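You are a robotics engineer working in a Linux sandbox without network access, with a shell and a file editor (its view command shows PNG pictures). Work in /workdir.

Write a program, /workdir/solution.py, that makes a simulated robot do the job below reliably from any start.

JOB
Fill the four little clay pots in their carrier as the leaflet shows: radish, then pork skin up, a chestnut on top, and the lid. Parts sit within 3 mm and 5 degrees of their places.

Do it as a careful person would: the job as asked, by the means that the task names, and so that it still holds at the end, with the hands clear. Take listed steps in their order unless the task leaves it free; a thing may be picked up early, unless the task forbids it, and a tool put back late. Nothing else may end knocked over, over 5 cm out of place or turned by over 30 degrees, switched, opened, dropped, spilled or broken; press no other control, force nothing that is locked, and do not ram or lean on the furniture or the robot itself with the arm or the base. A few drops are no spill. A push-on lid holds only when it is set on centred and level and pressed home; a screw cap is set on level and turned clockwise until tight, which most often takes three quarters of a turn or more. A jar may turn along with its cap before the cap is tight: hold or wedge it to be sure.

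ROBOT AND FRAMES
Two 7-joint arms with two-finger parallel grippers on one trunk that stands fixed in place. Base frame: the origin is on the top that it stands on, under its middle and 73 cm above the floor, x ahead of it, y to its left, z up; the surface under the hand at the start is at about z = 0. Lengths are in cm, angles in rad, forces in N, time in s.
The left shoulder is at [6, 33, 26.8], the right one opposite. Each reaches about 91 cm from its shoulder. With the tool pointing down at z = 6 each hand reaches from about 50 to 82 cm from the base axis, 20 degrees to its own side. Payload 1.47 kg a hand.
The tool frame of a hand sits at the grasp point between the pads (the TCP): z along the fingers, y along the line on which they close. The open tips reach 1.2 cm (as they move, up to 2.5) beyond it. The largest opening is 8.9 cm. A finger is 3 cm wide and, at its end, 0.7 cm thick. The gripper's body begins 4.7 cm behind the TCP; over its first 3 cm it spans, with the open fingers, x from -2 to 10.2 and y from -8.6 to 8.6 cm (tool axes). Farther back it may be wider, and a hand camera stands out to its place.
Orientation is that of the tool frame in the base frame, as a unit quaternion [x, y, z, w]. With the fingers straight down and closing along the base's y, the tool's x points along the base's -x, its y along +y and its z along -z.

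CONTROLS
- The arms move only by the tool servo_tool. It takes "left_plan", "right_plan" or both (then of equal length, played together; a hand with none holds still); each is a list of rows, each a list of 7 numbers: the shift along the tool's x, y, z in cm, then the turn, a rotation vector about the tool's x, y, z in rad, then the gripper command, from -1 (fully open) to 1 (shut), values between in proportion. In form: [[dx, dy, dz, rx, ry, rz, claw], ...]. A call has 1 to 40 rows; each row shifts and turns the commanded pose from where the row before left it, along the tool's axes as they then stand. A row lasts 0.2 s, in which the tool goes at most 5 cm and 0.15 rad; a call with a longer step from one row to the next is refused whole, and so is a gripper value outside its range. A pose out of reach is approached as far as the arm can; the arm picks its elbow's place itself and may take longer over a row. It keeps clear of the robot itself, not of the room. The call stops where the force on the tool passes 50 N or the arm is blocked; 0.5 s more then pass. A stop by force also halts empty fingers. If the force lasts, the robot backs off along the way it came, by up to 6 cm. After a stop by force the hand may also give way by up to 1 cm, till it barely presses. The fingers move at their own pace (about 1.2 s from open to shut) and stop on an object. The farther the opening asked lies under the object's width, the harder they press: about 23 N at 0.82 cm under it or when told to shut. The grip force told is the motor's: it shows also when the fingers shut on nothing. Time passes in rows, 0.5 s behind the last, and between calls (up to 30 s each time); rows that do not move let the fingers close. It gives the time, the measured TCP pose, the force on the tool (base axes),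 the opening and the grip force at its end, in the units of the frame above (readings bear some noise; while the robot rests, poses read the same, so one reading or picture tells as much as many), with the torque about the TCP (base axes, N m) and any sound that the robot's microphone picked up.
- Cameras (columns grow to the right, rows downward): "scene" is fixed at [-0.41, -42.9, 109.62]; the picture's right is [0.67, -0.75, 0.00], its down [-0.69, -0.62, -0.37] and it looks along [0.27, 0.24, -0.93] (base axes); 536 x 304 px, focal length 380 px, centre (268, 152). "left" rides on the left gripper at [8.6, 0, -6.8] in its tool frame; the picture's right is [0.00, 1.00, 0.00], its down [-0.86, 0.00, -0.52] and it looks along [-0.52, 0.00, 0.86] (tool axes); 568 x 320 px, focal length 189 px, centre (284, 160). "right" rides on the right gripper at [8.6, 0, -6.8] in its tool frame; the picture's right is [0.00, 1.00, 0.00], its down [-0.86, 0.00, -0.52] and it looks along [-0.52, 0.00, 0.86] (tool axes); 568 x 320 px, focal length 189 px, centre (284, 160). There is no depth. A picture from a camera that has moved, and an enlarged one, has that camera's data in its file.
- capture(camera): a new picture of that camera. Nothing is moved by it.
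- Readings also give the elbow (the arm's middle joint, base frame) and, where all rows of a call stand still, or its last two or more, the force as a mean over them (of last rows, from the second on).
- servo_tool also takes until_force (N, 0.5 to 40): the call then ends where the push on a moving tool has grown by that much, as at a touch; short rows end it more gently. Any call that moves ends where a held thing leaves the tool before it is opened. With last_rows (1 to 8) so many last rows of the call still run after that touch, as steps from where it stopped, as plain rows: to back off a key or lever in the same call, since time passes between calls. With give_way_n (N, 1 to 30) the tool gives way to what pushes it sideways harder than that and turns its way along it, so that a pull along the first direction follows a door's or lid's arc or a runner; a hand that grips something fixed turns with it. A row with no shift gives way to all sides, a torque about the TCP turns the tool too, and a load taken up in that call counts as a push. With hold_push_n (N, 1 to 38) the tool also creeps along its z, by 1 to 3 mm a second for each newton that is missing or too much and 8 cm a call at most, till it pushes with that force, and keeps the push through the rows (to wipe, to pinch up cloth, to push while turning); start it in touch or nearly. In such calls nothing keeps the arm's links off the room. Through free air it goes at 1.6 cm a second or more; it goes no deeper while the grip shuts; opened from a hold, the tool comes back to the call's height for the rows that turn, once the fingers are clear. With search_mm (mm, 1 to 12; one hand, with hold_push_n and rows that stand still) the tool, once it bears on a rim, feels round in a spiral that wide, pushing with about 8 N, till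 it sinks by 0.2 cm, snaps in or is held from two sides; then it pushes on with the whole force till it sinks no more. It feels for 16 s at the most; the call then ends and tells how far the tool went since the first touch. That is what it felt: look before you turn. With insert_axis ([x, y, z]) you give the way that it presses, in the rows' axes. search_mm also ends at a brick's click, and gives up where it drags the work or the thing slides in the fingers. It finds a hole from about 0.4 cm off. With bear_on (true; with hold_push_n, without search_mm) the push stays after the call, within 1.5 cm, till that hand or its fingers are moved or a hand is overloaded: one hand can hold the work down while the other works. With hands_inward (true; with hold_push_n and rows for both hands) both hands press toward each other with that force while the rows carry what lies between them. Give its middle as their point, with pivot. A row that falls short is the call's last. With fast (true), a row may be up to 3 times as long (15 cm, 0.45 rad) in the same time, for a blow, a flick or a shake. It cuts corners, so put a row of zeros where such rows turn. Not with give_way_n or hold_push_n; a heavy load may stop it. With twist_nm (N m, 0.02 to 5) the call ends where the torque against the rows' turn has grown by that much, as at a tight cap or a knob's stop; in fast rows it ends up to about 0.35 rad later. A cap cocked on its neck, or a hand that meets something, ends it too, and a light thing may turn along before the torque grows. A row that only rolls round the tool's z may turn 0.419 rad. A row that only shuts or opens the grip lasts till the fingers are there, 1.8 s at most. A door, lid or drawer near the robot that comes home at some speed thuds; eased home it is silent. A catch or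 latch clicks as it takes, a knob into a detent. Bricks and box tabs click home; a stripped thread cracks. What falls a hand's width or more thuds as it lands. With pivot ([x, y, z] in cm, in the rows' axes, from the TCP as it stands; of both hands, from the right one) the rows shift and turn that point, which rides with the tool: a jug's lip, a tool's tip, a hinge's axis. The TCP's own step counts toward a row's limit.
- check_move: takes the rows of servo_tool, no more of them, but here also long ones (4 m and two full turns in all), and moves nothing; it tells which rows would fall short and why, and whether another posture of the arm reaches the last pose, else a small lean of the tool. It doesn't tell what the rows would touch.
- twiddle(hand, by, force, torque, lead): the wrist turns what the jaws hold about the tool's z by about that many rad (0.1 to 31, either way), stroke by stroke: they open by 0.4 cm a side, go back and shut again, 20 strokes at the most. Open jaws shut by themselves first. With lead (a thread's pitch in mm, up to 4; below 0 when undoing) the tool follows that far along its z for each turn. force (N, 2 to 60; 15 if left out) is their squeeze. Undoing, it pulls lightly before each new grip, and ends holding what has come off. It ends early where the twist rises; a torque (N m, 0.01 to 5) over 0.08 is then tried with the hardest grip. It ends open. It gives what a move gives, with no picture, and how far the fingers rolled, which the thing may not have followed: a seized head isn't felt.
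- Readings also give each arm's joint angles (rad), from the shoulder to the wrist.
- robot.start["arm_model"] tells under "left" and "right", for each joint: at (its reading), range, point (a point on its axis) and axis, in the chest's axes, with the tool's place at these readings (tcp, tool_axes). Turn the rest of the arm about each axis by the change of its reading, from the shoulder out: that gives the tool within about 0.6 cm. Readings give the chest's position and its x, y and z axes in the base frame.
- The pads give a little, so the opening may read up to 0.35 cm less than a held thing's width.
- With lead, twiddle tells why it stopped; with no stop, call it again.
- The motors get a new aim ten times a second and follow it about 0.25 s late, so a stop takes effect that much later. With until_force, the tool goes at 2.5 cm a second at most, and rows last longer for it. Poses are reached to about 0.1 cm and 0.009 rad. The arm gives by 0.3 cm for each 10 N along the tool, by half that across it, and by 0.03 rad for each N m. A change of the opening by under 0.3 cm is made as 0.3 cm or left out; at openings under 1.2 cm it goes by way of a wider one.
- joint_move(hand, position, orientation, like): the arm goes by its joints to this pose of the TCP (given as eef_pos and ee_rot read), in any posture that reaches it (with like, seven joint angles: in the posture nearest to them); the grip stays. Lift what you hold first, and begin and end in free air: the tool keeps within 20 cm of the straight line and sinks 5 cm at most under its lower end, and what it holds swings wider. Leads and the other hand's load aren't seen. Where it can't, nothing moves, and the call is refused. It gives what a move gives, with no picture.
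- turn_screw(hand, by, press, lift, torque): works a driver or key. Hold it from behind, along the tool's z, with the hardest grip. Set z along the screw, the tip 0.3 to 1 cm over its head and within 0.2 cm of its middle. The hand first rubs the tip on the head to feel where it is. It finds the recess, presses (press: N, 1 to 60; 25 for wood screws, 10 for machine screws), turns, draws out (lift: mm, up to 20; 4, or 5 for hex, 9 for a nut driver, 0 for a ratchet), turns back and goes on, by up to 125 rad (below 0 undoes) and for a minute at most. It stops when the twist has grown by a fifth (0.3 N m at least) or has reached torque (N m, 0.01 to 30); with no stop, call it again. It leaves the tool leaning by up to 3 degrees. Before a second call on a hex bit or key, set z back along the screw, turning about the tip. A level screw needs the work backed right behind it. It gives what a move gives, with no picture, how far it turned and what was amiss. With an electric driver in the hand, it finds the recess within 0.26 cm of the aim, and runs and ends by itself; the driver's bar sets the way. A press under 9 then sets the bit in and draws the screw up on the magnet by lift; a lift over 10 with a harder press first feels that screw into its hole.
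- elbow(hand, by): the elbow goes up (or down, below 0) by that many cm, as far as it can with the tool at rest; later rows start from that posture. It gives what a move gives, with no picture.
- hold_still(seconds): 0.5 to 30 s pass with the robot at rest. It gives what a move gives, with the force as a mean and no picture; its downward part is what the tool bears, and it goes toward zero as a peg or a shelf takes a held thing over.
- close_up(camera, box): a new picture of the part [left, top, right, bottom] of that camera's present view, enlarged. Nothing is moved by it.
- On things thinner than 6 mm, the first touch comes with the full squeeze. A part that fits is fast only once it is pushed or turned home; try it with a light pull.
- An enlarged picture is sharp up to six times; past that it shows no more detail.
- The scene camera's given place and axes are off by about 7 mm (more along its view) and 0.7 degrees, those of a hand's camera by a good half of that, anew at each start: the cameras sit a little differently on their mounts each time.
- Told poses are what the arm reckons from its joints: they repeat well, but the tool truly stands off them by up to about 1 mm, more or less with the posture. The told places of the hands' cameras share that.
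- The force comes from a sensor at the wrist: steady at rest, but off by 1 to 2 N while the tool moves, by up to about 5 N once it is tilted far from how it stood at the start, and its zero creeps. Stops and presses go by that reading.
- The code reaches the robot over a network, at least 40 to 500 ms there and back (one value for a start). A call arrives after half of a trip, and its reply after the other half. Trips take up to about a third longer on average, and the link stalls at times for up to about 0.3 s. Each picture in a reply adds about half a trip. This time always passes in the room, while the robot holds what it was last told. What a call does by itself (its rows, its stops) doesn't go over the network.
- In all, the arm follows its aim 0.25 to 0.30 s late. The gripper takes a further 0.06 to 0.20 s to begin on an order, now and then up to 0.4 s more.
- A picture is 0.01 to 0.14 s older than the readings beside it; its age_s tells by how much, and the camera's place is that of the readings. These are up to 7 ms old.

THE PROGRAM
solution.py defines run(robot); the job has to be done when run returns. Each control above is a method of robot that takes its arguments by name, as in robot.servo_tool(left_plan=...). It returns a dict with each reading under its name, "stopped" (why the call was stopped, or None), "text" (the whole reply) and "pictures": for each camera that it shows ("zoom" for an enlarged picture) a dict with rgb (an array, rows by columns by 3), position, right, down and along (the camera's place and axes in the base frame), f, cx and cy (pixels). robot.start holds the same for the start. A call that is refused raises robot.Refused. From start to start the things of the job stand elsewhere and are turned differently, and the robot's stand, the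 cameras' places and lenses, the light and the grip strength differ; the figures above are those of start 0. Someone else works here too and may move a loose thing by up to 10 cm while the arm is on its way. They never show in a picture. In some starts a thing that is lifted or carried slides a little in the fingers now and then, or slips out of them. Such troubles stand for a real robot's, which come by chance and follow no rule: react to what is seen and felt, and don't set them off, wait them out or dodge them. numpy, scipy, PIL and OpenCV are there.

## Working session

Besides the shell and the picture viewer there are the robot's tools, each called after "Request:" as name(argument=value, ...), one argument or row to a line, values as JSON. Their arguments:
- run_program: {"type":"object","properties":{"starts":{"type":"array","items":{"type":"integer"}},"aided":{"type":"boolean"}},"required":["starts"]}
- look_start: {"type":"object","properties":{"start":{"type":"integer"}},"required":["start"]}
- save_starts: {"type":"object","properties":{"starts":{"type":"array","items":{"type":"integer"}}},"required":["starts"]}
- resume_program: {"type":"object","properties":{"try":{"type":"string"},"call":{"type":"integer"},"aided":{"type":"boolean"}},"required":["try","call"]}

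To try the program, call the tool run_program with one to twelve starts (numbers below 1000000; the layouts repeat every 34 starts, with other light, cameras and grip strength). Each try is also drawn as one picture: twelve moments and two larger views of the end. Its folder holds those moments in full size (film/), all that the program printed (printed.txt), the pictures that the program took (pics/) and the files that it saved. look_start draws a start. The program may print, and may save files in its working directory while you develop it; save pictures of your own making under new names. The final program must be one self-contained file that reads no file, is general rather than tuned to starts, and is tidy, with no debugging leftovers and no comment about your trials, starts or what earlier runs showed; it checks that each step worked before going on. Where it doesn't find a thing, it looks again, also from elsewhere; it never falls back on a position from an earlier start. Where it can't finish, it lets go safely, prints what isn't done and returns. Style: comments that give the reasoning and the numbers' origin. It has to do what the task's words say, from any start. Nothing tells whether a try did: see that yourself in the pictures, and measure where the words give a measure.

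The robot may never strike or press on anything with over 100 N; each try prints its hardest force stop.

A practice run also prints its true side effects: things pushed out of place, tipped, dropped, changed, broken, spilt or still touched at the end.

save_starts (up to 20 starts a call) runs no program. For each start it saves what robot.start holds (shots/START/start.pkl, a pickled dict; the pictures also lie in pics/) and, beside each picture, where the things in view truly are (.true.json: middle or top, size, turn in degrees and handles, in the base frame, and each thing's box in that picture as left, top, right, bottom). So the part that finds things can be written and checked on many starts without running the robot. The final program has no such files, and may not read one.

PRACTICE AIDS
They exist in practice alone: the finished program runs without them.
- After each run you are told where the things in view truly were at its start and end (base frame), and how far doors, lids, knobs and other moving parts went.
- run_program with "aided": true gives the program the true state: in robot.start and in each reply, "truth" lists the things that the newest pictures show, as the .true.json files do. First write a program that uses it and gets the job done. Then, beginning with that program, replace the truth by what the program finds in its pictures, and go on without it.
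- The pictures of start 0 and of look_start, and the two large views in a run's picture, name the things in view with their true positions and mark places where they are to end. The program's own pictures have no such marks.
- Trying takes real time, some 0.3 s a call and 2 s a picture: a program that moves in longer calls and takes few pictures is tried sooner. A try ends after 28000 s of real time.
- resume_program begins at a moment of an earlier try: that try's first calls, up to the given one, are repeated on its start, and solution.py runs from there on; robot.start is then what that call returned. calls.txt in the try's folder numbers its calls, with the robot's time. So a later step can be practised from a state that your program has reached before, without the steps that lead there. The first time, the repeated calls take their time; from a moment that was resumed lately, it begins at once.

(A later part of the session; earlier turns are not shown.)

```bash
cd /workdir/dev; ls; wc -l src/*.py; cat build.sh; cat src/a_shapes.py src/b_vision.py
```

```text
_res.py
_x.py
build.sh
cal0.py
cal1.py
cal2.py
col.py
debug.py
drops.py
e1.py
e2.py
e3.py
e4.py
e5.py
e6.py
e7.py
e8.py
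ed.py
exp1.py
exp_a.py
exp_drag.py
exp_go.py
exp_nut.py
exp_post.py
exp_survey.py
feat.py
g.py
hov.pkl
img
layouts.txt
lib0.py
mkresume.py
mont.py
montage.py
mount0.pkl
mount1.pkl
nut.npy
nut.py
plotlay.py
prof.py
rep.py
shape.py
slides.py
sol.py
src
src_v22
src_v34
st.py
sum.sh
t1.py
t10.py
t2.py
t3.py
t4.py
t5.py
t6.py
t7.py
t8.py
t9.py
thaw.py
topple.py
tr.py
tri.py
vis0.py
  230 src/a_shapes.py
  482 src/b_vision.py
  432 src/c_motion.py
  876 src/d_job.py
 2020 total
#!/bin/bash
# usage: build.sh [final|dev] [extra]
cd /workdir/dev
cat src/*.py > sol.py
if [ "$1" = final ]; then grep -v '# DBG$' sol.py > ../solution.py; else cat sol.py $2 debug.py > ../solution.py; fi
python3 -c "import ast;ast.parse(open('../solution.py').read())"
"""Fill four clay pots in their carrier as the leaflet shows.

The order is the leaflet's: the pots into the recesses with their ears in line,
then radish, pork (skin up, square to the carrier), chestnuts and lids.

Only the hand cameras are used.  A wide picture says roughly where things are;
the known shape of a thing is then fitted to its outline in enlarged pictures:
before it is picked up, while it is held, and after it has been set down.
Lengths are in cm, angles in rad, poses are 4 x 4 matrices in the base frame.
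"""
import itertools
from collections import Counter
from contextlib import suppress
from dataclasses import dataclass
from functools import lru_cache

import cv2
import numpy as np
from scipy.ndimage import gaussian_filter1d
from scipy.optimize import least_squares
from scipy.spatial import ConvexHull
from scipy.spatial.transform import Rotation

PI = np.pi


class Setback(Exception):
    """A step did not work out; the scene is looked at afresh and the step tried again."""


class OutOfReach(Setback):
    """This arm has no way to do the step; the other one may."""


# ---------------------------------------------------------------- geometry

def turn(vector):
    return Rotation.from_rotvec(vector).as_matrix()


def turn_vector(R):
    return Rotation.from_matrix(R).as_rotvec()


def about_z(angle):
    c, s = np.cos(angle), np.sin(angle)
    return np.array([[c, -s, 0], [s, c, 0], [0, 0, 1]])


def pose(place=(0, 0, 0), R=np.eye(3)):
    T = np.eye(4)
    T[:3, :3], T[:3, 3] = R, place
    return T


def apply(T, points):
    return np.asarray(points) @ T[:3, :3].T + T[:3, 3]


def inverse(T):
    return pose(-T[:3, :3].T @ T[:3, 3], T[:3, :3].T)


def raised(T, height):
    return pose((0, 0, height)) @ T


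def wrap(angle, period=2 * PI):
    return (angle + period / 2) % period - period / 2


def yaw_of(T):
    """The turn about the vertical that is left when the tilt is taken out."""
    return np.arctan2(T[1, 0] - T[0, 1], T[0, 0] + T[1, 1])


def tilt_of(T):
    return np.arccos(np.clip(T[2, 2], -1, 1))


def norm(vectors):
    return np.linalg.norm(vectors, axis=-1)


def apart(A, B):
    """Level distance between two poses."""
    return norm(A[:2, 3] - B[:2, 3])


def cheapest_first(entries):
    return [item for _, item in sorted(entries, key=lambda entry: entry[0])]


def grid(*axes):
    return np.stack(np.meshgrid(*axes, indexing="ij"), -1).reshape(-1, len(axes)).astype(float)


def ring(radius, z, count=48):
    a = np.arange(count) * 2 * PI / count
    return np.stack([radius * np.cos(a), radius * np.sin(a), np.full(count, float(z))], 1)


def lathe(*profile):
    return np.vstack([ring(radius, z) for radius, z in profile])


def square(half, corner, z):
    """A level square with rounded corners."""
    arc = ring(corner, z, 24)[:7] + [half - corner, half - corner, 0]
    return np.vstack([arc @ about_z(k * PI / 2).T for k in range(4)])


# ---------------------------------------------------------------- the things

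@dataclass(eq=False)
class Grip:
    """A way to hold a thing."""
    touch: float            # height above its foot at which the pads take it
    depth: float            # how far beyond the TCP that point lies on the pads
    width: float            # the jaws' reading when it is held
    opening: float          # the openings asked: to go round it, to hold it, to let it go
    squeeze: float
    release: float
    yaws: tuple = tuple(range(0, 360, 15))      # of the hand against the thing, in degrees

    def hold(self, yaw, pitch, aside=0.0, deeper=0.0):
        """The hand's pose in the thing's own frame."""
        return pose((0, 0, self.touch), pointing(np.radians(yaw), pitch)) \
            @ pose((aside, 0, deeper - self.depth))


@dataclass(eq=False)
class Kind:
    """A shape, with its origin under its middle, and the ways to hold it.

    Sizes were measured in enlarged pictures and by the width of the jaws.
    """
    name: str
    colour: str
    solids: list            # convex bodies, the main one first
    marks: list = ()        # edges that show inside the outline
    period: float = 0       # it looks the same after this turn; 0 for a round thing
    seat: float = 0         # height of its foot when in place
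    sure: float = 0.7       # its outline scores 0.07 or more above this; look-alikes stay below
    grips: list = ()        # the first one puts it in place; others serve when it has toppled

    def __post_init__(self):
        self.points = np.vstack(self.solids)
        self.height = self.points[:, 2].max()
        self.radius = norm(self.solids[0][:, :2]).max()
        self.middle = np.array([0, 0, self.solids[0][:, 2].max() / 2])


# The recesses lie 10.4 apart, 3.7 in radius and 1 deep, in a board 21.2 square and 2 thick.
RECESSES = grid((5.2, -5.2), (5.2, -5.2), (0,))
CARRIER = Kind("carrier", "bamboo", [square(10.6, 1.2, 2.0)],
               [ring(3.7, 2.0) + place for place in RECESSES], period=PI / 2)

# The ears span 9.4, more than the jaws open: the pads stay 45 degrees or more away from them.
EAR = np.vstack([grid((3.7, 4.5), (-0.9, 0.9), (4.85, 5.05)), grid((3.7, 4.7), (-0.7, 0.7), (4.85, 5.05)),
                 grid((3.7, 4.5), (-0.7, 0.7), (4.7, 5.2))])
POT = Kind("pot", "clay",
           [lathe((3.0, 0), (3.37, 0.8), (3.8, 2.2), (3.98, 6.09), (3.89, 6.2)), EAR, EAR * (-1, 1, 1)],
           [ring(3.52, 6.15)], period=PI, seat=1.0,
           grips=[Grip(5.6, 0, 7.87, 8.9, 0, 8.9, (0, 180, 20, 200, -20, 160, 40, 220, -40, 140)),
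                  Grip(2.8, 0.9, 7.7, 8.9, 0, 8.9)])

# Food is held 0.2 under its width, which the motor tells as 4 to 7 N.
RADISH = Kind("radish", "white", [lathe((1.95, 0), (2.1, 0.15), (2.1, 1.35), (1.95, 1.5))],
              seat=1.6, sure=0.67, grips=[Grip(1.15, 2.0, 4.19, 5.4, 4.0, 4.6)])

PORK = Kind("pork", "skin",
            [np.vstack([square(1.28, 0.25, 0), square(1.66, 0.52, 0.5),
                        square(1.66, 0.59, 2.35), square(1.33, 0.4, 2.59)])],
            period=PI / 2, seat=3.1, sure=0.63,
            grips=[Grip(1.5, 1.9, 3.3, 4.4, 3.12, 3.8, (0, 90, 180, 270))])

# The hull of a chestnut lying on its flat side with its tip along x, in tenths of a mm.
# Its width has a minimum at each grip listed, so the jaws do not turn it as they close.
CHESTNUT = Kind("chestnut", "gold", [np.array([
    [23, 57, 0], [-68, 50, 3], [30, -59, 6], [-47, -80, 8], [-18, 139, 22], [14, 131, 22],
    [-70, 124, 28], [91, -57, 30], [-122, -60, 30], [-153, 8, 34], [-125, 89, 35], [103, 62, 42],
    [133, -15, 54], [-82, -117, 56], [-12, -133, 58], [127, -41, 61], [135, 26, 64],
    [22, 139, 65], [-159, 30, 74], [-130, -97, 87], [117, 54, 92], [-48, -141, 94],
    [-152, -40, 101], [-91, -126, 104], [110, -72, 108], [44, 128, 110], [92, -88, 119],
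    [23, -131, 120], [119, -35, 123], [-114, 101, 125], [-135, 54, 134], [-4, 135, 135],
    [-43, -132, 146], [-98, 104, 147], [-38, 121, 161], [93, -3, 167], [-81, -98, 168],
    [-118, 0, 173], [66, -50, 173], [59, 43, 178], [-51, -90, 180], [-97, 14, 192],
    [-58, 65, 194], [-34, -20, 204]]) / 100],
    period=2 * PI, seat=5.7, sure=0.72,
    grips=[Grip(0.9, 1.9, 2.7, 3.6, 2.7, 3.3, (-43, 137, 20, 200, -82, 98))])

# The lid's plug, 0.6 tall, has about 1 mm of play in the pot's bore.  It is held by its knob,
# or across its rim when the knob is underneath.
LID = Kind("lid", "clay",
           [lathe((3.4, 0), (4.0, 0.62), (4.02, 0.9), (3.0, 1.45), (1.0, 2.0)),
            lathe((0.6, 2.5), (0.95, 2.9), (0.95, 3.45), (0.7, 3.7))],
           seat=6.6, sure=0.63,
           grips=[Grip(3.2, 1.6, 1.88, 3.6, 0, 3.2), Grip(0.8, 0.9, 7.95, 8.9, 0, 8.9)])

STEPS = [POT, RADISH, PORK, CHESTNUT, LID]
FOOD = [RADISH, PORK, CHESTNUT]
TRAY, RIM = 0.48, 1.0       # the heights of the food trays' floors and rims


@dataclass(eq=False)
class Thing:
    kind: Kind
    T: np.ndarray
    score: float = 0        # how well it matched the pictures, 0 to 1
    extent: int = 0         # how many points of its outline were in sight

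    @property
    def middle(self):
        return apply(self.T, self.kind.middle)


def hand_bodies(width):
    """The hand as convex bodies in the tool frame: pads, their backs, links, housing, camera."""
    tip = np.interp(width, (0, 3, 4.2, 5.8, 8, 8.9), (2.45, 2.5, 2.39, 2.2, 1.58, 1.25))
    y = width / 2
    finger = [grid((-1.55, 1.55), (y, y + 0.7), (tip - 4.1, tip)),
              grid((-0.9, 0.9), (y, y + 1.35), (tip - 4.1, tip - 0.85)),
              np.vstack([grid((-1.55, 1.55), (y, y + 1.6), (tip - 4.0,)),
                         grid((-1.55, 1.55), (2.5, min(y + 5, 8.6)), (tip - 7.4, -8))])]
    return finger + [body * (1, -1, 1) for body in finger] + [
        grid((-2.2, 3.9), (-5.3, 5.3), (-15, -4.7)),
        grid((3.9, 11.3), (-2.2, 2.2), (-11, -6.3)),
        grid((-5.9, -2.2), (-3, 3), (-13, -8)),
        grid((-5, 5), (-5, 5), (-32, -15))]


# ---------------------------------------------------------------- pictures

def ramp(values, zero, one):
    return np.clip((values - zero) / (one - zero), 0, 1)


def sample(image, pixels):
    """Interpolated values of an image at an array of (column, row) pairs."""
    flat = pixels.reshape(-1, 2).astype(np.float32)
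    padded = np.resize(flat, (len(flat) // 1024 + 1, 1024, 2))   # remap takes small sides only
    values = cv2.remap(image, padded, None, cv2.INTER_LINEAR, borderMode=cv2.BORDER_REPLICATE)
    tail = image.shape[2:]
    return values.reshape((-1,) + tail)[:len(flat)].reshape(pixels.shape[:-1] + tail)


def tones(rgb):
    """Redness, blueness and lightness as log ratios: a colour cast only shifts them."""
    r, g, b = np.moveaxis(np.log(rgb.astype(np.float32) + 6), -1, 0)
    return np.stack([r + b - 2 * g, b - r, g], -1)


class View:
    """A picture with its camera.  `mount` corrects the camera's told place and axes."""

    def __init__(self, picture, mount, wood, hand=()):
        rgb = np.asarray(picture["rgb"])
        self.size = np.array(rgb.shape[1::-1])
        self.focal = picture["f"]
        self.centre = np.array([picture["cx"], picture["cy"]]) - 0.5
        axes = np.stack([picture["right"], picture["down"], picture["along"]], 1)
        self.told = pose(picture["position"], Rotation.from_matrix(axes).as_matrix())
        self.set_mount(mount)
        self.roots = np.sqrt(rgb.astype(np.float32))     # evens out the grain of light and dark
        self.tones = cv2.GaussianBlur(tones(rgb), (0, 0), 0.8) - np.float32(wood)
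        self.colours = self.classify()
        self.free = np.ones(rgb.shape[:2], np.float32)   # 0 where the hand hides the scene
        for body in hand:
            self.paint(self.free, body, 0.1)

    def classify(self):
        """Likelihood maps.  Against the wood of the top, (red, blue, light) are about:
        clay (0.4, 0, -0.6), skin (0.55, -0.1, -0.7), radish (0, 0.33, 0.45),
        chestnut (-0.1, -0.35, 0), bamboo (-0.11, 0, 0.1), tray (0.05, 0.9, -0.3)."""
        red, blue, light = np.moveaxis(self.tones, -1, 0)
        pale = ramp(blue, 0.1, 0.22) * ramp(blue, 0.7, 0.55) * ramp(red, 0.28, 0.16)
        return {"clay": ramp(red, 0.14, 0.28),
                "skin": ramp(red, 0.08, 0.25) * ramp(blue, 0.7, 0.5),
                "white": pale * ramp(light, -0.6, -0.1),
                "gold": ramp(red, 0.22, 0.08) * ramp(blue, 0.2, -0.15),
                "bamboo": ramp(red, 0.0, -0.12) * ramp(blue, 0.25, 0.1),
                "tray": ramp(blue, 0.5, 0.7)}

    def set_mount(self, mount):
        self.camera = self.told @ pose(mount[:3], turn(mount[3:]))

    def local(self, points):
        return (points - self.camera[:3, 3]) @ self.camera[:3, :3]

    def project(self, points):
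        q = self.local(points)
        return self.centre + self.focal * q[..., :2] / np.maximum(q[..., 2:], 0.05)

    def scale(self, points):
        """Pixels to the cm at these points."""
        return self.focal / np.maximum(self.local(points)[..., 2], 0.05)

    def sees(self, pixels, free=None):
        inside = ((pixels > 2) & (pixels < self.size - 3)).all(-1)
        return inside & (sample(self.free if free is None else free, pixels) > 0.9)

    def paint(self, mask, body, margin=0.0):
        """Clears the mask where a convex body shows."""
        body = body[self.local(body)[:, 2] > 0.5]
        if len(body) >= 3:
            hull = cv2.convexHull(np.clip(self.project(body), -2e4, 2e4).astype(np.int32))
            cv2.fillConvexPoly(mask, hull, 0)
            edge = min(margin * self.scale(body.mean(0)), 20)
            cv2.polylines(mask, [hull], True, 0, int(2 * edge) + 2)

    def free_of(self, others, thing):
        """The mask of where a thing is hidden neither by the hand nor by nearer things."""
        mask, eye = self.free.copy(), self.camera[:3, 3]
        for other in others:
            holds_it = other.kind is POT and norm((other.middle - thing.middle)[:2]) < 2.5
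            if other is thing or other.kind is CARRIER:
                continue
            if holds_it and thing.kind is not LID:
                bore = np.ones_like(mask)
                self.paint(bore, apply(other.T, np.vstack([ring(3.5, 6.2), ring(3.5, 7.5)])))
                mask *= 1 - bore
            elif thing.kind is POT and norm((other.middle - thing.middle)[:2]) < 2.5 \
                    and other.kind is not LID:
                continue
            elif thing.kind is CARRIER or norm(other.middle - eye) < norm(thing.middle - eye):
                for solid in other.kind.solids:
                    self.paint(mask, apply(other.T, solid), 0.1)
        return mask


# ---------------------------------------------------------------- rough matching

COMPASS = ring(1, 0, 12)[:, :2]
# Shadows change the lightness far more than the hue, so lightness counts for little.
TONE_WEIGHTS = np.float32([1.0, 0.8, 0.3])


def match(kind, R, places, view, free=None):
    """For each place: how well the shape, turned by R (one for all, or one each), fits a patch
    of its own colour with a rim of another (0 to 1), and which share of its outline is in sight."""
    body = kind.solids[0]
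< truncated lines 419-491 >
...er, (float(u), float(v)), True) < -0.05 * scale
                         for u, v in spots]
        points = body[a[k]] + share * (body[b[k]] - body[a[k]])
        found.append((points[keep], normals[keep], np.full(keep.sum(), i)))
    return [np.concatenate(column) for column in zip(*found)]


def find_edges(view, colour, pixels, normals, reach):
    """Along each normal, the offset in pixels of the likeliest edge, and whether there is one."""
    steps = np.arange(-np.ceil(reach) - 4, np.ceil(reach) + 4.1, 1.0 if reach > 8 else 0.5)
    pitch = steps[1] - steps[0]
    lines = pixels[:, None] + steps[:, None] * normals[:, None]
    across = normals[:, None, ::-1] * (1, -1)
    profile = np.mean([sample(view.roots, lines + k * across) for k in (-2, -1, 0, 1, 2)], 0)
    slope = norm(gaussian_filter1d(profile, 1 / pitch, axis=1, order=1, mode="nearest")) / pitch
    # An edge with the thing's colour inside and another outside beats a shadow's edge.
    own = view.colours[colour]
    shift = 3 * normals[:, None]
    value = np.sqrt(slope) * (0.6 + sample(own, lines - shift) * (1 - sample(own, lines + shift)))
    peak = (slope >= np.roll(slope, 1, 1)) & (slope >= np.roll(slope, -1, 1)) & (slope > 0.08)
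    value *= peak * (abs(steps) <= reach) * (1 - 0.3 * (steps / reach) ** 2)
    k = np.clip(value.argmax(1), 1, len(steps) - 2)
    rows = np.arange(len(k))
    a, b, c = slope[rows, k - 1], slope[rows, k], slope[rows, k + 1]
    between = np.clip(0.5 * (a - c) / np.minimum(a - 2 * b + c, -1e-9), -0.5, 0.5)
    return steps[k] + pitch * between, value[rows, k] > 0


def fit(thing, views, masks, freedom, reaches=(0.5, 0.3, 0.2, 0.12, 0.1), axes=np.eye(3)):
    """Moves a shape till its outline lies on the pictures' edges.

    `freedom` holds the expected errors of the first guess: three shifts and three turns
    along `axes`.  The score is the share of the outline that ends within 0.6 mm of an edge.
    """
    kind, centre = thing.kind, thing.middle

    def moved(x):
        R = turn(axes @ x[3:])
        return pose(centre - R @ centre + axes @ x[:3], R) @ thing.T

    x, freedom = np.zeros(6), np.asarray(freedom, float)
    for reach in reaches:
        T = moved(x)
        nudged = [moved(x + 1e-3 * e) for e in np.eye(6)]
        slopes, gaps, tolerances, total = [], [], [], 0
        for view, free in zip(views, masks):
            points, normals, _ = outline(kind, T, view, free)
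            if len(points) == 0:
                continue
            scale, pixels = view.scale(apply(T, kind.middle)), view.project(apply(T, points))
            offsets, ok = find_edges(view, kind.colour, pixels, normals, max(reach * scale, 2))
            slope = [np.sum((view.project(apply(N, points)) - pixels) * normals, 1) for N in nudged]
            slopes.append(np.stack(slope, 1)[ok] / scale / 1e-3)
            gaps.append(offsets[ok] / scale)
            tolerances.append(np.full(ok.sum(), max(0.06, 0.8 / scale)))
            total += len(points)
        if total < 12:
            return Thing(kind, T, 0.0)
        J, gap, step = np.vstack(slopes), np.concatenate(gaps), np.zeros(6)
        for width in (reach, reach / 2, reach / 4, reach / 4):
            # Neighbouring edge points err together, so each counts as good to 0.1 only.
            weight = 1 / (1 + ((gap - J @ step) / width) ** 2) / 0.1 ** 2
            step = np.linalg.solve((J.T * weight) @ J + np.diag(freedom ** -2),
                                   (J.T * weight) @ gap - x / freedom ** 2)
        x = x + step
        miss = (gap - J @ step) / np.concatenate(tolerances)
    extent = max(total, 30)
    return Thing(kind, moved(x), np.exp(-miss ** 2).sum() / extent, extent)


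IN_PLACE = (0.1, 0.1, 0.05, 0.004, 0.004, 0.01)
ON_A_SURFACE = (1, 1, 0.15, 0.004, 0.004, 0.3)
ANY_WAY = (1, 1, 1, 0.1, 0.1, 0.3)


def spun(thing, angle):
    """The same thing turned about its own upright axis."""
    return Thing(thing.kind, thing.T @ pose(R=about_z(angle)))


def refit(guess, views, masks, freedom, shift=0.5, swing=0.2):
    """The best fit from first guesses round a pose: gloss can fool the search by colour."""
    shifts = np.vstack([np.zeros(3), ring(shift, 0, 6)])
    fits = [fit(spun(Thing(guess.kind, pose(s) @ guess.T), a), views, masks, freedom, (0.3, 0.2, 0.12))
            for s in shifts for a in ((0, swing, -swing) if guess.kind.period else (0,))]
    return fit(max(fits, key=lambda t: t.score), views, masks, freedom, (0.12, 0.1))


def with_ears(pot, views):
    """The pot turned so that there is clay where its ears are, and none just beside them."""
    def clay(T, sideways):
        points = apply(T, grid((-4.45, 4.45), sideways, (4.95,)))
        return sum(np.mean(sample(view.colours["clay"], view.project(points))
                           * view.sees(view.project(points))) for view in views)

    return max((spun(pot, angle) for angle in np.arange(0, PI, 0.03)),
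               key=lambda t: clay(t.T, (-0.6, 0, 0.6)) - clay(t.T, (-1.3, 1.3)))


def tipped(thing, vector):
    """The same thing turned about its middle, by a turn given in its own axes."""
    R, middle = turn(vector), thing.kind.middle
    return Thing(thing.kind, thing.T @ pose(middle - R @ middle, R), thing.score, thing.extent)


def skin_side(pork, views):
    """Above 0 if the model has the skin on the true side.  Pork has nearly the same outline
    either way up, but on its sides a pale band of fat lies 0.6 to 1.1 under the skin."""
    total = 0
    for view, side in itertools.product(views, range(4)):
        T = spun(pork, side * PI / 2).T
        sight = view.camera[:3, 3] - pork.middle
        facing = max(T[:3, 0] @ sight / norm(sight) - 0.25, 0)
        bands = apply(T, grid((1.68,), (-0.8, -0.4, 0, 0.4, 0.8), (1.65, 1.85, 2.05, 1.0, 0.8, 0.6)))
        pixels = view.project(bands)
        pale = (sample(view.tones, pixels) @ (-1, 0, 1)).reshape(5, 2, 3).mean((0, 2))
        total += facing * view.sees(pixels).all() * (pale[0] - pale[1])
    return total


def looks_red(thing, view):
    """Whether a thing's top is red, where it does not glint.  The pot's floor, radish, pork and
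    chestnut are red (0.28 or more) and not red (0.17 or less) by turns."""
    top = lathe(*[(radius, thing.kind.height) for radius in (0.4, 0.7, 1.0)])
    return np.percentile(sample(view.tones, view.project(apply(thing.T, top)))[:, 0], 70) > 0.225


def locate(guess, views, masks, spread=2.0):
    """The pose of a thing that lies within `spread` of a guess, at any yaw."""
    kind = guess.kind
    steps = np.linspace(-spread, spread, 17)
    places = guess.T[:3, 3] + grid(steps, steps, (0,))
    turns = np.arange(0, kind.period, PI / 12) if kind.period else [0]
    tried = [spun(guess, a).T[:3, :3] for a in (turns if kind is PORK else [0])]
    values = np.array([match_views(kind, R, places, views, masks)[0] for R in tried])
    i, j = np.unravel_index(values.argmax(), values.shape)
    if values[i, j] < 0.15:
        return Thing(kind, guess.T, 0.0)
    thing = fit(Thing(kind, pose(places[j], tried[i])), views, masks, ON_A_SURFACE)
    if kind is POT:
        thing = fit(with_ears(thing, views), views, masks, ON_A_SURFACE, (0.35, 0.25))
    if kind is CHESTNUT:
        thing = max((fit(spun(thing, a), views, masks, ON_A_SURFACE, (0.3, 0.15))
                     for a in turns), key=lambda t: t.score * t.extent)
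    return fit(thing, views, masks, ON_A_SURFACE, (0.2, 0.12, 0.1))


def candidates(kind, centre, spread, views, masks, terrain):
    """Rough poses of a thing that rests on the terrain, in any attitude, within `spread` of
    a point.  Random poses are tried; the best ones are kept and shaken, less each round."""
    random, count = np.random.default_rng(0), 6000
    shell = kind.points[::3] - kind.middle
    poses = np.tile(np.eye(4), (count, 1, 1))       # these have their origin at the thing's middle
    poses[:, :3, :3] = Rotation.from_quat(random.normal(size=(count, 4))).as_matrix()
    poses[:, :2, 3] = centre[:2] + random.uniform(-spread, spread, (count, 2))
    poses[:, 2, 3] = terrain.overlap(poses, 0.8 * shell, 0) + random.uniform(0, 1.5, count)
    for shake in (0.9, 0.6, 0.4, 0.3, 0.2, 0.15, 0):
        R = poses[:, :3, :3]
        values, weight = match_views(kind, R, poses[:, :3, 3] - R @ kind.middle, views, masks)
        sunk = np.maximum(terrain.overlap(poses, 0.5 * shell, 0), 0)
        afloat = np.maximum(-terrain.overlap(poses, shell, 0.6, RIM) - 0.4, 0)
        values = values * np.minimum(weight / 2, 1) - 0.3 * (sunk + afloat)
        # Keeping the best of each small cell keeps rival places and attitudes alive.
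        order = np.argsort(-values)
        cells = np.round(np.c_[poses[order, :3, 3] / 1.5, R[order, :, 2] * 2.5])
        best = poses[order[np.sort(np.unique(cells, axis=0, return_index=True)[1])[:120]]]
        poses = np.repeat(best, 20, 0)
        noise = shake * random.normal(size=(len(poses), 6)) * (np.arange(len(poses)) % 20 > 0)[:, None]
        poses[:, :3, 3] += noise[:, :3]
        poses[:, :3, :3] = turn(0.6 * noise[:, 3:]) @ poses[:, :3, :3]
    found = []
    for T in best:
        if sum(norm(t.middle - T[:3, 3]) < kind.radius for t in found) < 7:
            found.append(Thing(kind, T @ pose(-kind.middle)))
    return found[:18]


def locate_toppled(guesses, views, others):
    """The best fit from rough poses, each also taken the other way up."""
    kind, loosely = guesses[0].kind, (1, 1, 1, 0.4, 0.4, 0.4)

    def refined(things, reaches, keep):
        fits = [fit(t, views, [view.free_of(others, t) for view in views], loosely, reaches)
                for t in things]
        # A pose that is mostly hidden is easily matched by chance.
        return sorted(fits, key=lambda t: t.score * min(t.extent, 40 * len(views)), reverse=True)[:keep]

    best = refined(guesses + [tipped(t, (PI, 0, 0)) for t in guesses], (0.5, 0.3, 0.2), 4)
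    if kind is POT:
        best = [spun(t, a) for t in best[:2] for a in np.arange(0, PI, PI / 10)]
    elif kind is PORK:
        best += [tipped(t, v) for t in best for v in np.vstack([np.eye(3)[:2], -np.eye(3)[:2]]) * PI / 2]
    elif kind is CHESTNUT:      # nearly a ball: only a close fit tells how it lies
        best += [tipped(best[0], v) for v in Rotation.create_group("I").as_rotvec()]
    thing = refined(refined(best, (0.35, 0.25, 0.15), 4), (0.15, 0.12, 0.1), 1)[0]
    if kind is PORK and skin_side(thing, views) < 0 or kind is RADISH and thing.T[2, 2] < 0:
        thing = refined([tipped(thing, (PI, 0, 0))], (0.15, 0.12, 0.1), 1)[0]
    return thing


def fit_mount(views, carrier):
    """The camera's error on its mount, from pictures of the empty carrier taken all round.
    Gives the mount, the carrier's pose and the share of hole edges that agree with both."""
    def unpack(x):
        for view in views:
            view.set_mount(x[:6])
        return pose((x[6], x[7], 0), about_z(x[8]))

    x = np.r_[np.zeros(6), carrier.T[:2, 3], yaw_of(carrier.T)]
    # The mount is said to be off by about 4 mm and 0.4 degrees.
    prior = np.array([0.5, 0.5, 0.5, 0.008, 0.008, 0.008])
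    starts = []
    for view in views:      # each picture finds the holes by itself, wherever the mount puts them
        view.set_mount(x[:6])
        near = grid(*[np.arange(-2, 2.1, 0.2) + at for at in x[6:8]], x[8] + np.arange(-3, 4) / 50)
        (cx, cy, yaw), _ = best_placing([view], carrier_probes([False] * 4), near)
        rough = Thing(CARRIER, pose((cx, cy, 0), about_z(yaw)))
        starts.append(fit(rough, [view], [view.free], (1, 1, 1, 0.01, 0.01, 0.1)).T)
    for reach in (0.15, 0.1, 0.1):
        marks = []
        for view, T in zip(views, starts):
            points, normals, part = outline(CARRIER, T, view, view.free)
            pixels = view.project(apply(T, points))
            scale = view.scale(T[:3, 3])
            offsets, ok = find_edges(view, "bamboo", pixels, normals, max(reach * scale, 2))
            ok &= part > 0
            marks.append((points[ok], normals[ok], (pixels + offsets[:, None] * normals)[ok], scale))

        def misses(x):
            T = unpack(x)
            return np.concatenate(
                [np.sum((view.project(apply(T, points)) - found) * normals, 1) / scale
                 for view, (points, normals, found, scale) in zip(views, marks)]
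                + [0.03 * x[:6] / prior])

        x = least_squares(misses, x, loss="soft_l1", f_scale=0.03).x
        starts = [unpack(x)] * len(views)
    return x[:6], starts[0], np.mean(abs(misses(x)) < 0.06)


def carrier_probes(filled):
    """Bamboo inside its edge and none outside; a dark rim in each empty recess, else a pot."""
    def colour(name):
        return lambda view: view.colours[name]

    def light(view):
        return np.clip(view.tones[..., 2], -0.7, 0.6) + 0.7

    def border(half):
        side = grid((half,), np.linspace(-8, 8, 5), (2,))
        return np.vstack([side @ about_z(k * PI / 2).T for k in range(4)])

    def rings(radius, z, wanted):
        return [ring(radius, z, 8) + place for place, f in zip(RECESSES, filled) if f == wanted]

    probes = [(border(9.9), colour("bamboo"), 1), (border(11.4), colour("bamboo"), -1)]
    if any(filled):
        probes.append((np.vstack(rings(3.6, 7.2, True)), colour("clay"), 0.5 * sum(filled)))
    if not all(filled):
        weight = 0.5 * (4 - sum(filled))
        probes += [(np.vstack(rings(4.1, 2, False)), light, weight),
                   (np.vstack(rings(3.3, 2, False)), light, -weight)]
    return probes


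# The leaflet stands behind the trays: 41.5 wide, leaning back by 30 degrees, 26.4 high.
LEAFLET_HALF, LEAFLET_TOP, LEAFLET_RUN = 20.75, 26.4, 0.565


def on_leaflet(ys, zs):
    """Points of its face, from the middle of its foot."""
    points = grid((0,), ys, zs)
    points[:, 0] = LEAFLET_RUN * points[:, 2]
    return points


def leaflet_probes():
    """White paper along its foot, and none before it, beside it or in its three darkest drawings."""
    def paper(view):
        return view.colours["white"]

    across = np.linspace(-19, 19, 20)
    beside = [side * (LEAFLET_HALF + gap) for side in (1, -1) for gap in (1.5, 3, 4.5)]
    drawings = [on_leaflet((-17, -15, -13), (4, 6, 8)), on_leaflet((-6.5, -5, -3.5), (5.5, 7.5)),
                on_leaflet((13.5, 15, 16.5), (16, 18))]
    return [(on_leaflet(across, (0.6, 1.0)), paper, 1), (on_leaflet(across, range(2, 24, 3)), paper, 2),
            (grid((-0.9, -1.6), across, (0,)), paper, -1), (on_leaflet(beside, (1, 2.5)), paper, -1),
            (np.vstack(drawings), paper, -1)]


def wood_tones(view):
    """The colour of the bare top, which fills most of the space before the robot."""
    pixels = view.project(grid(np.arange(14, 46), np.arange(-50, 50), (0,)))
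    values = sample(view.tones, pixels[view.sees(pixels)])
    wood = np.median(values, 0)
    for _ in range(3):
        wood = np.median(values[norm((values - wood) * TONE_WEIGHTS) < 0.25], 0)
    return wood
```

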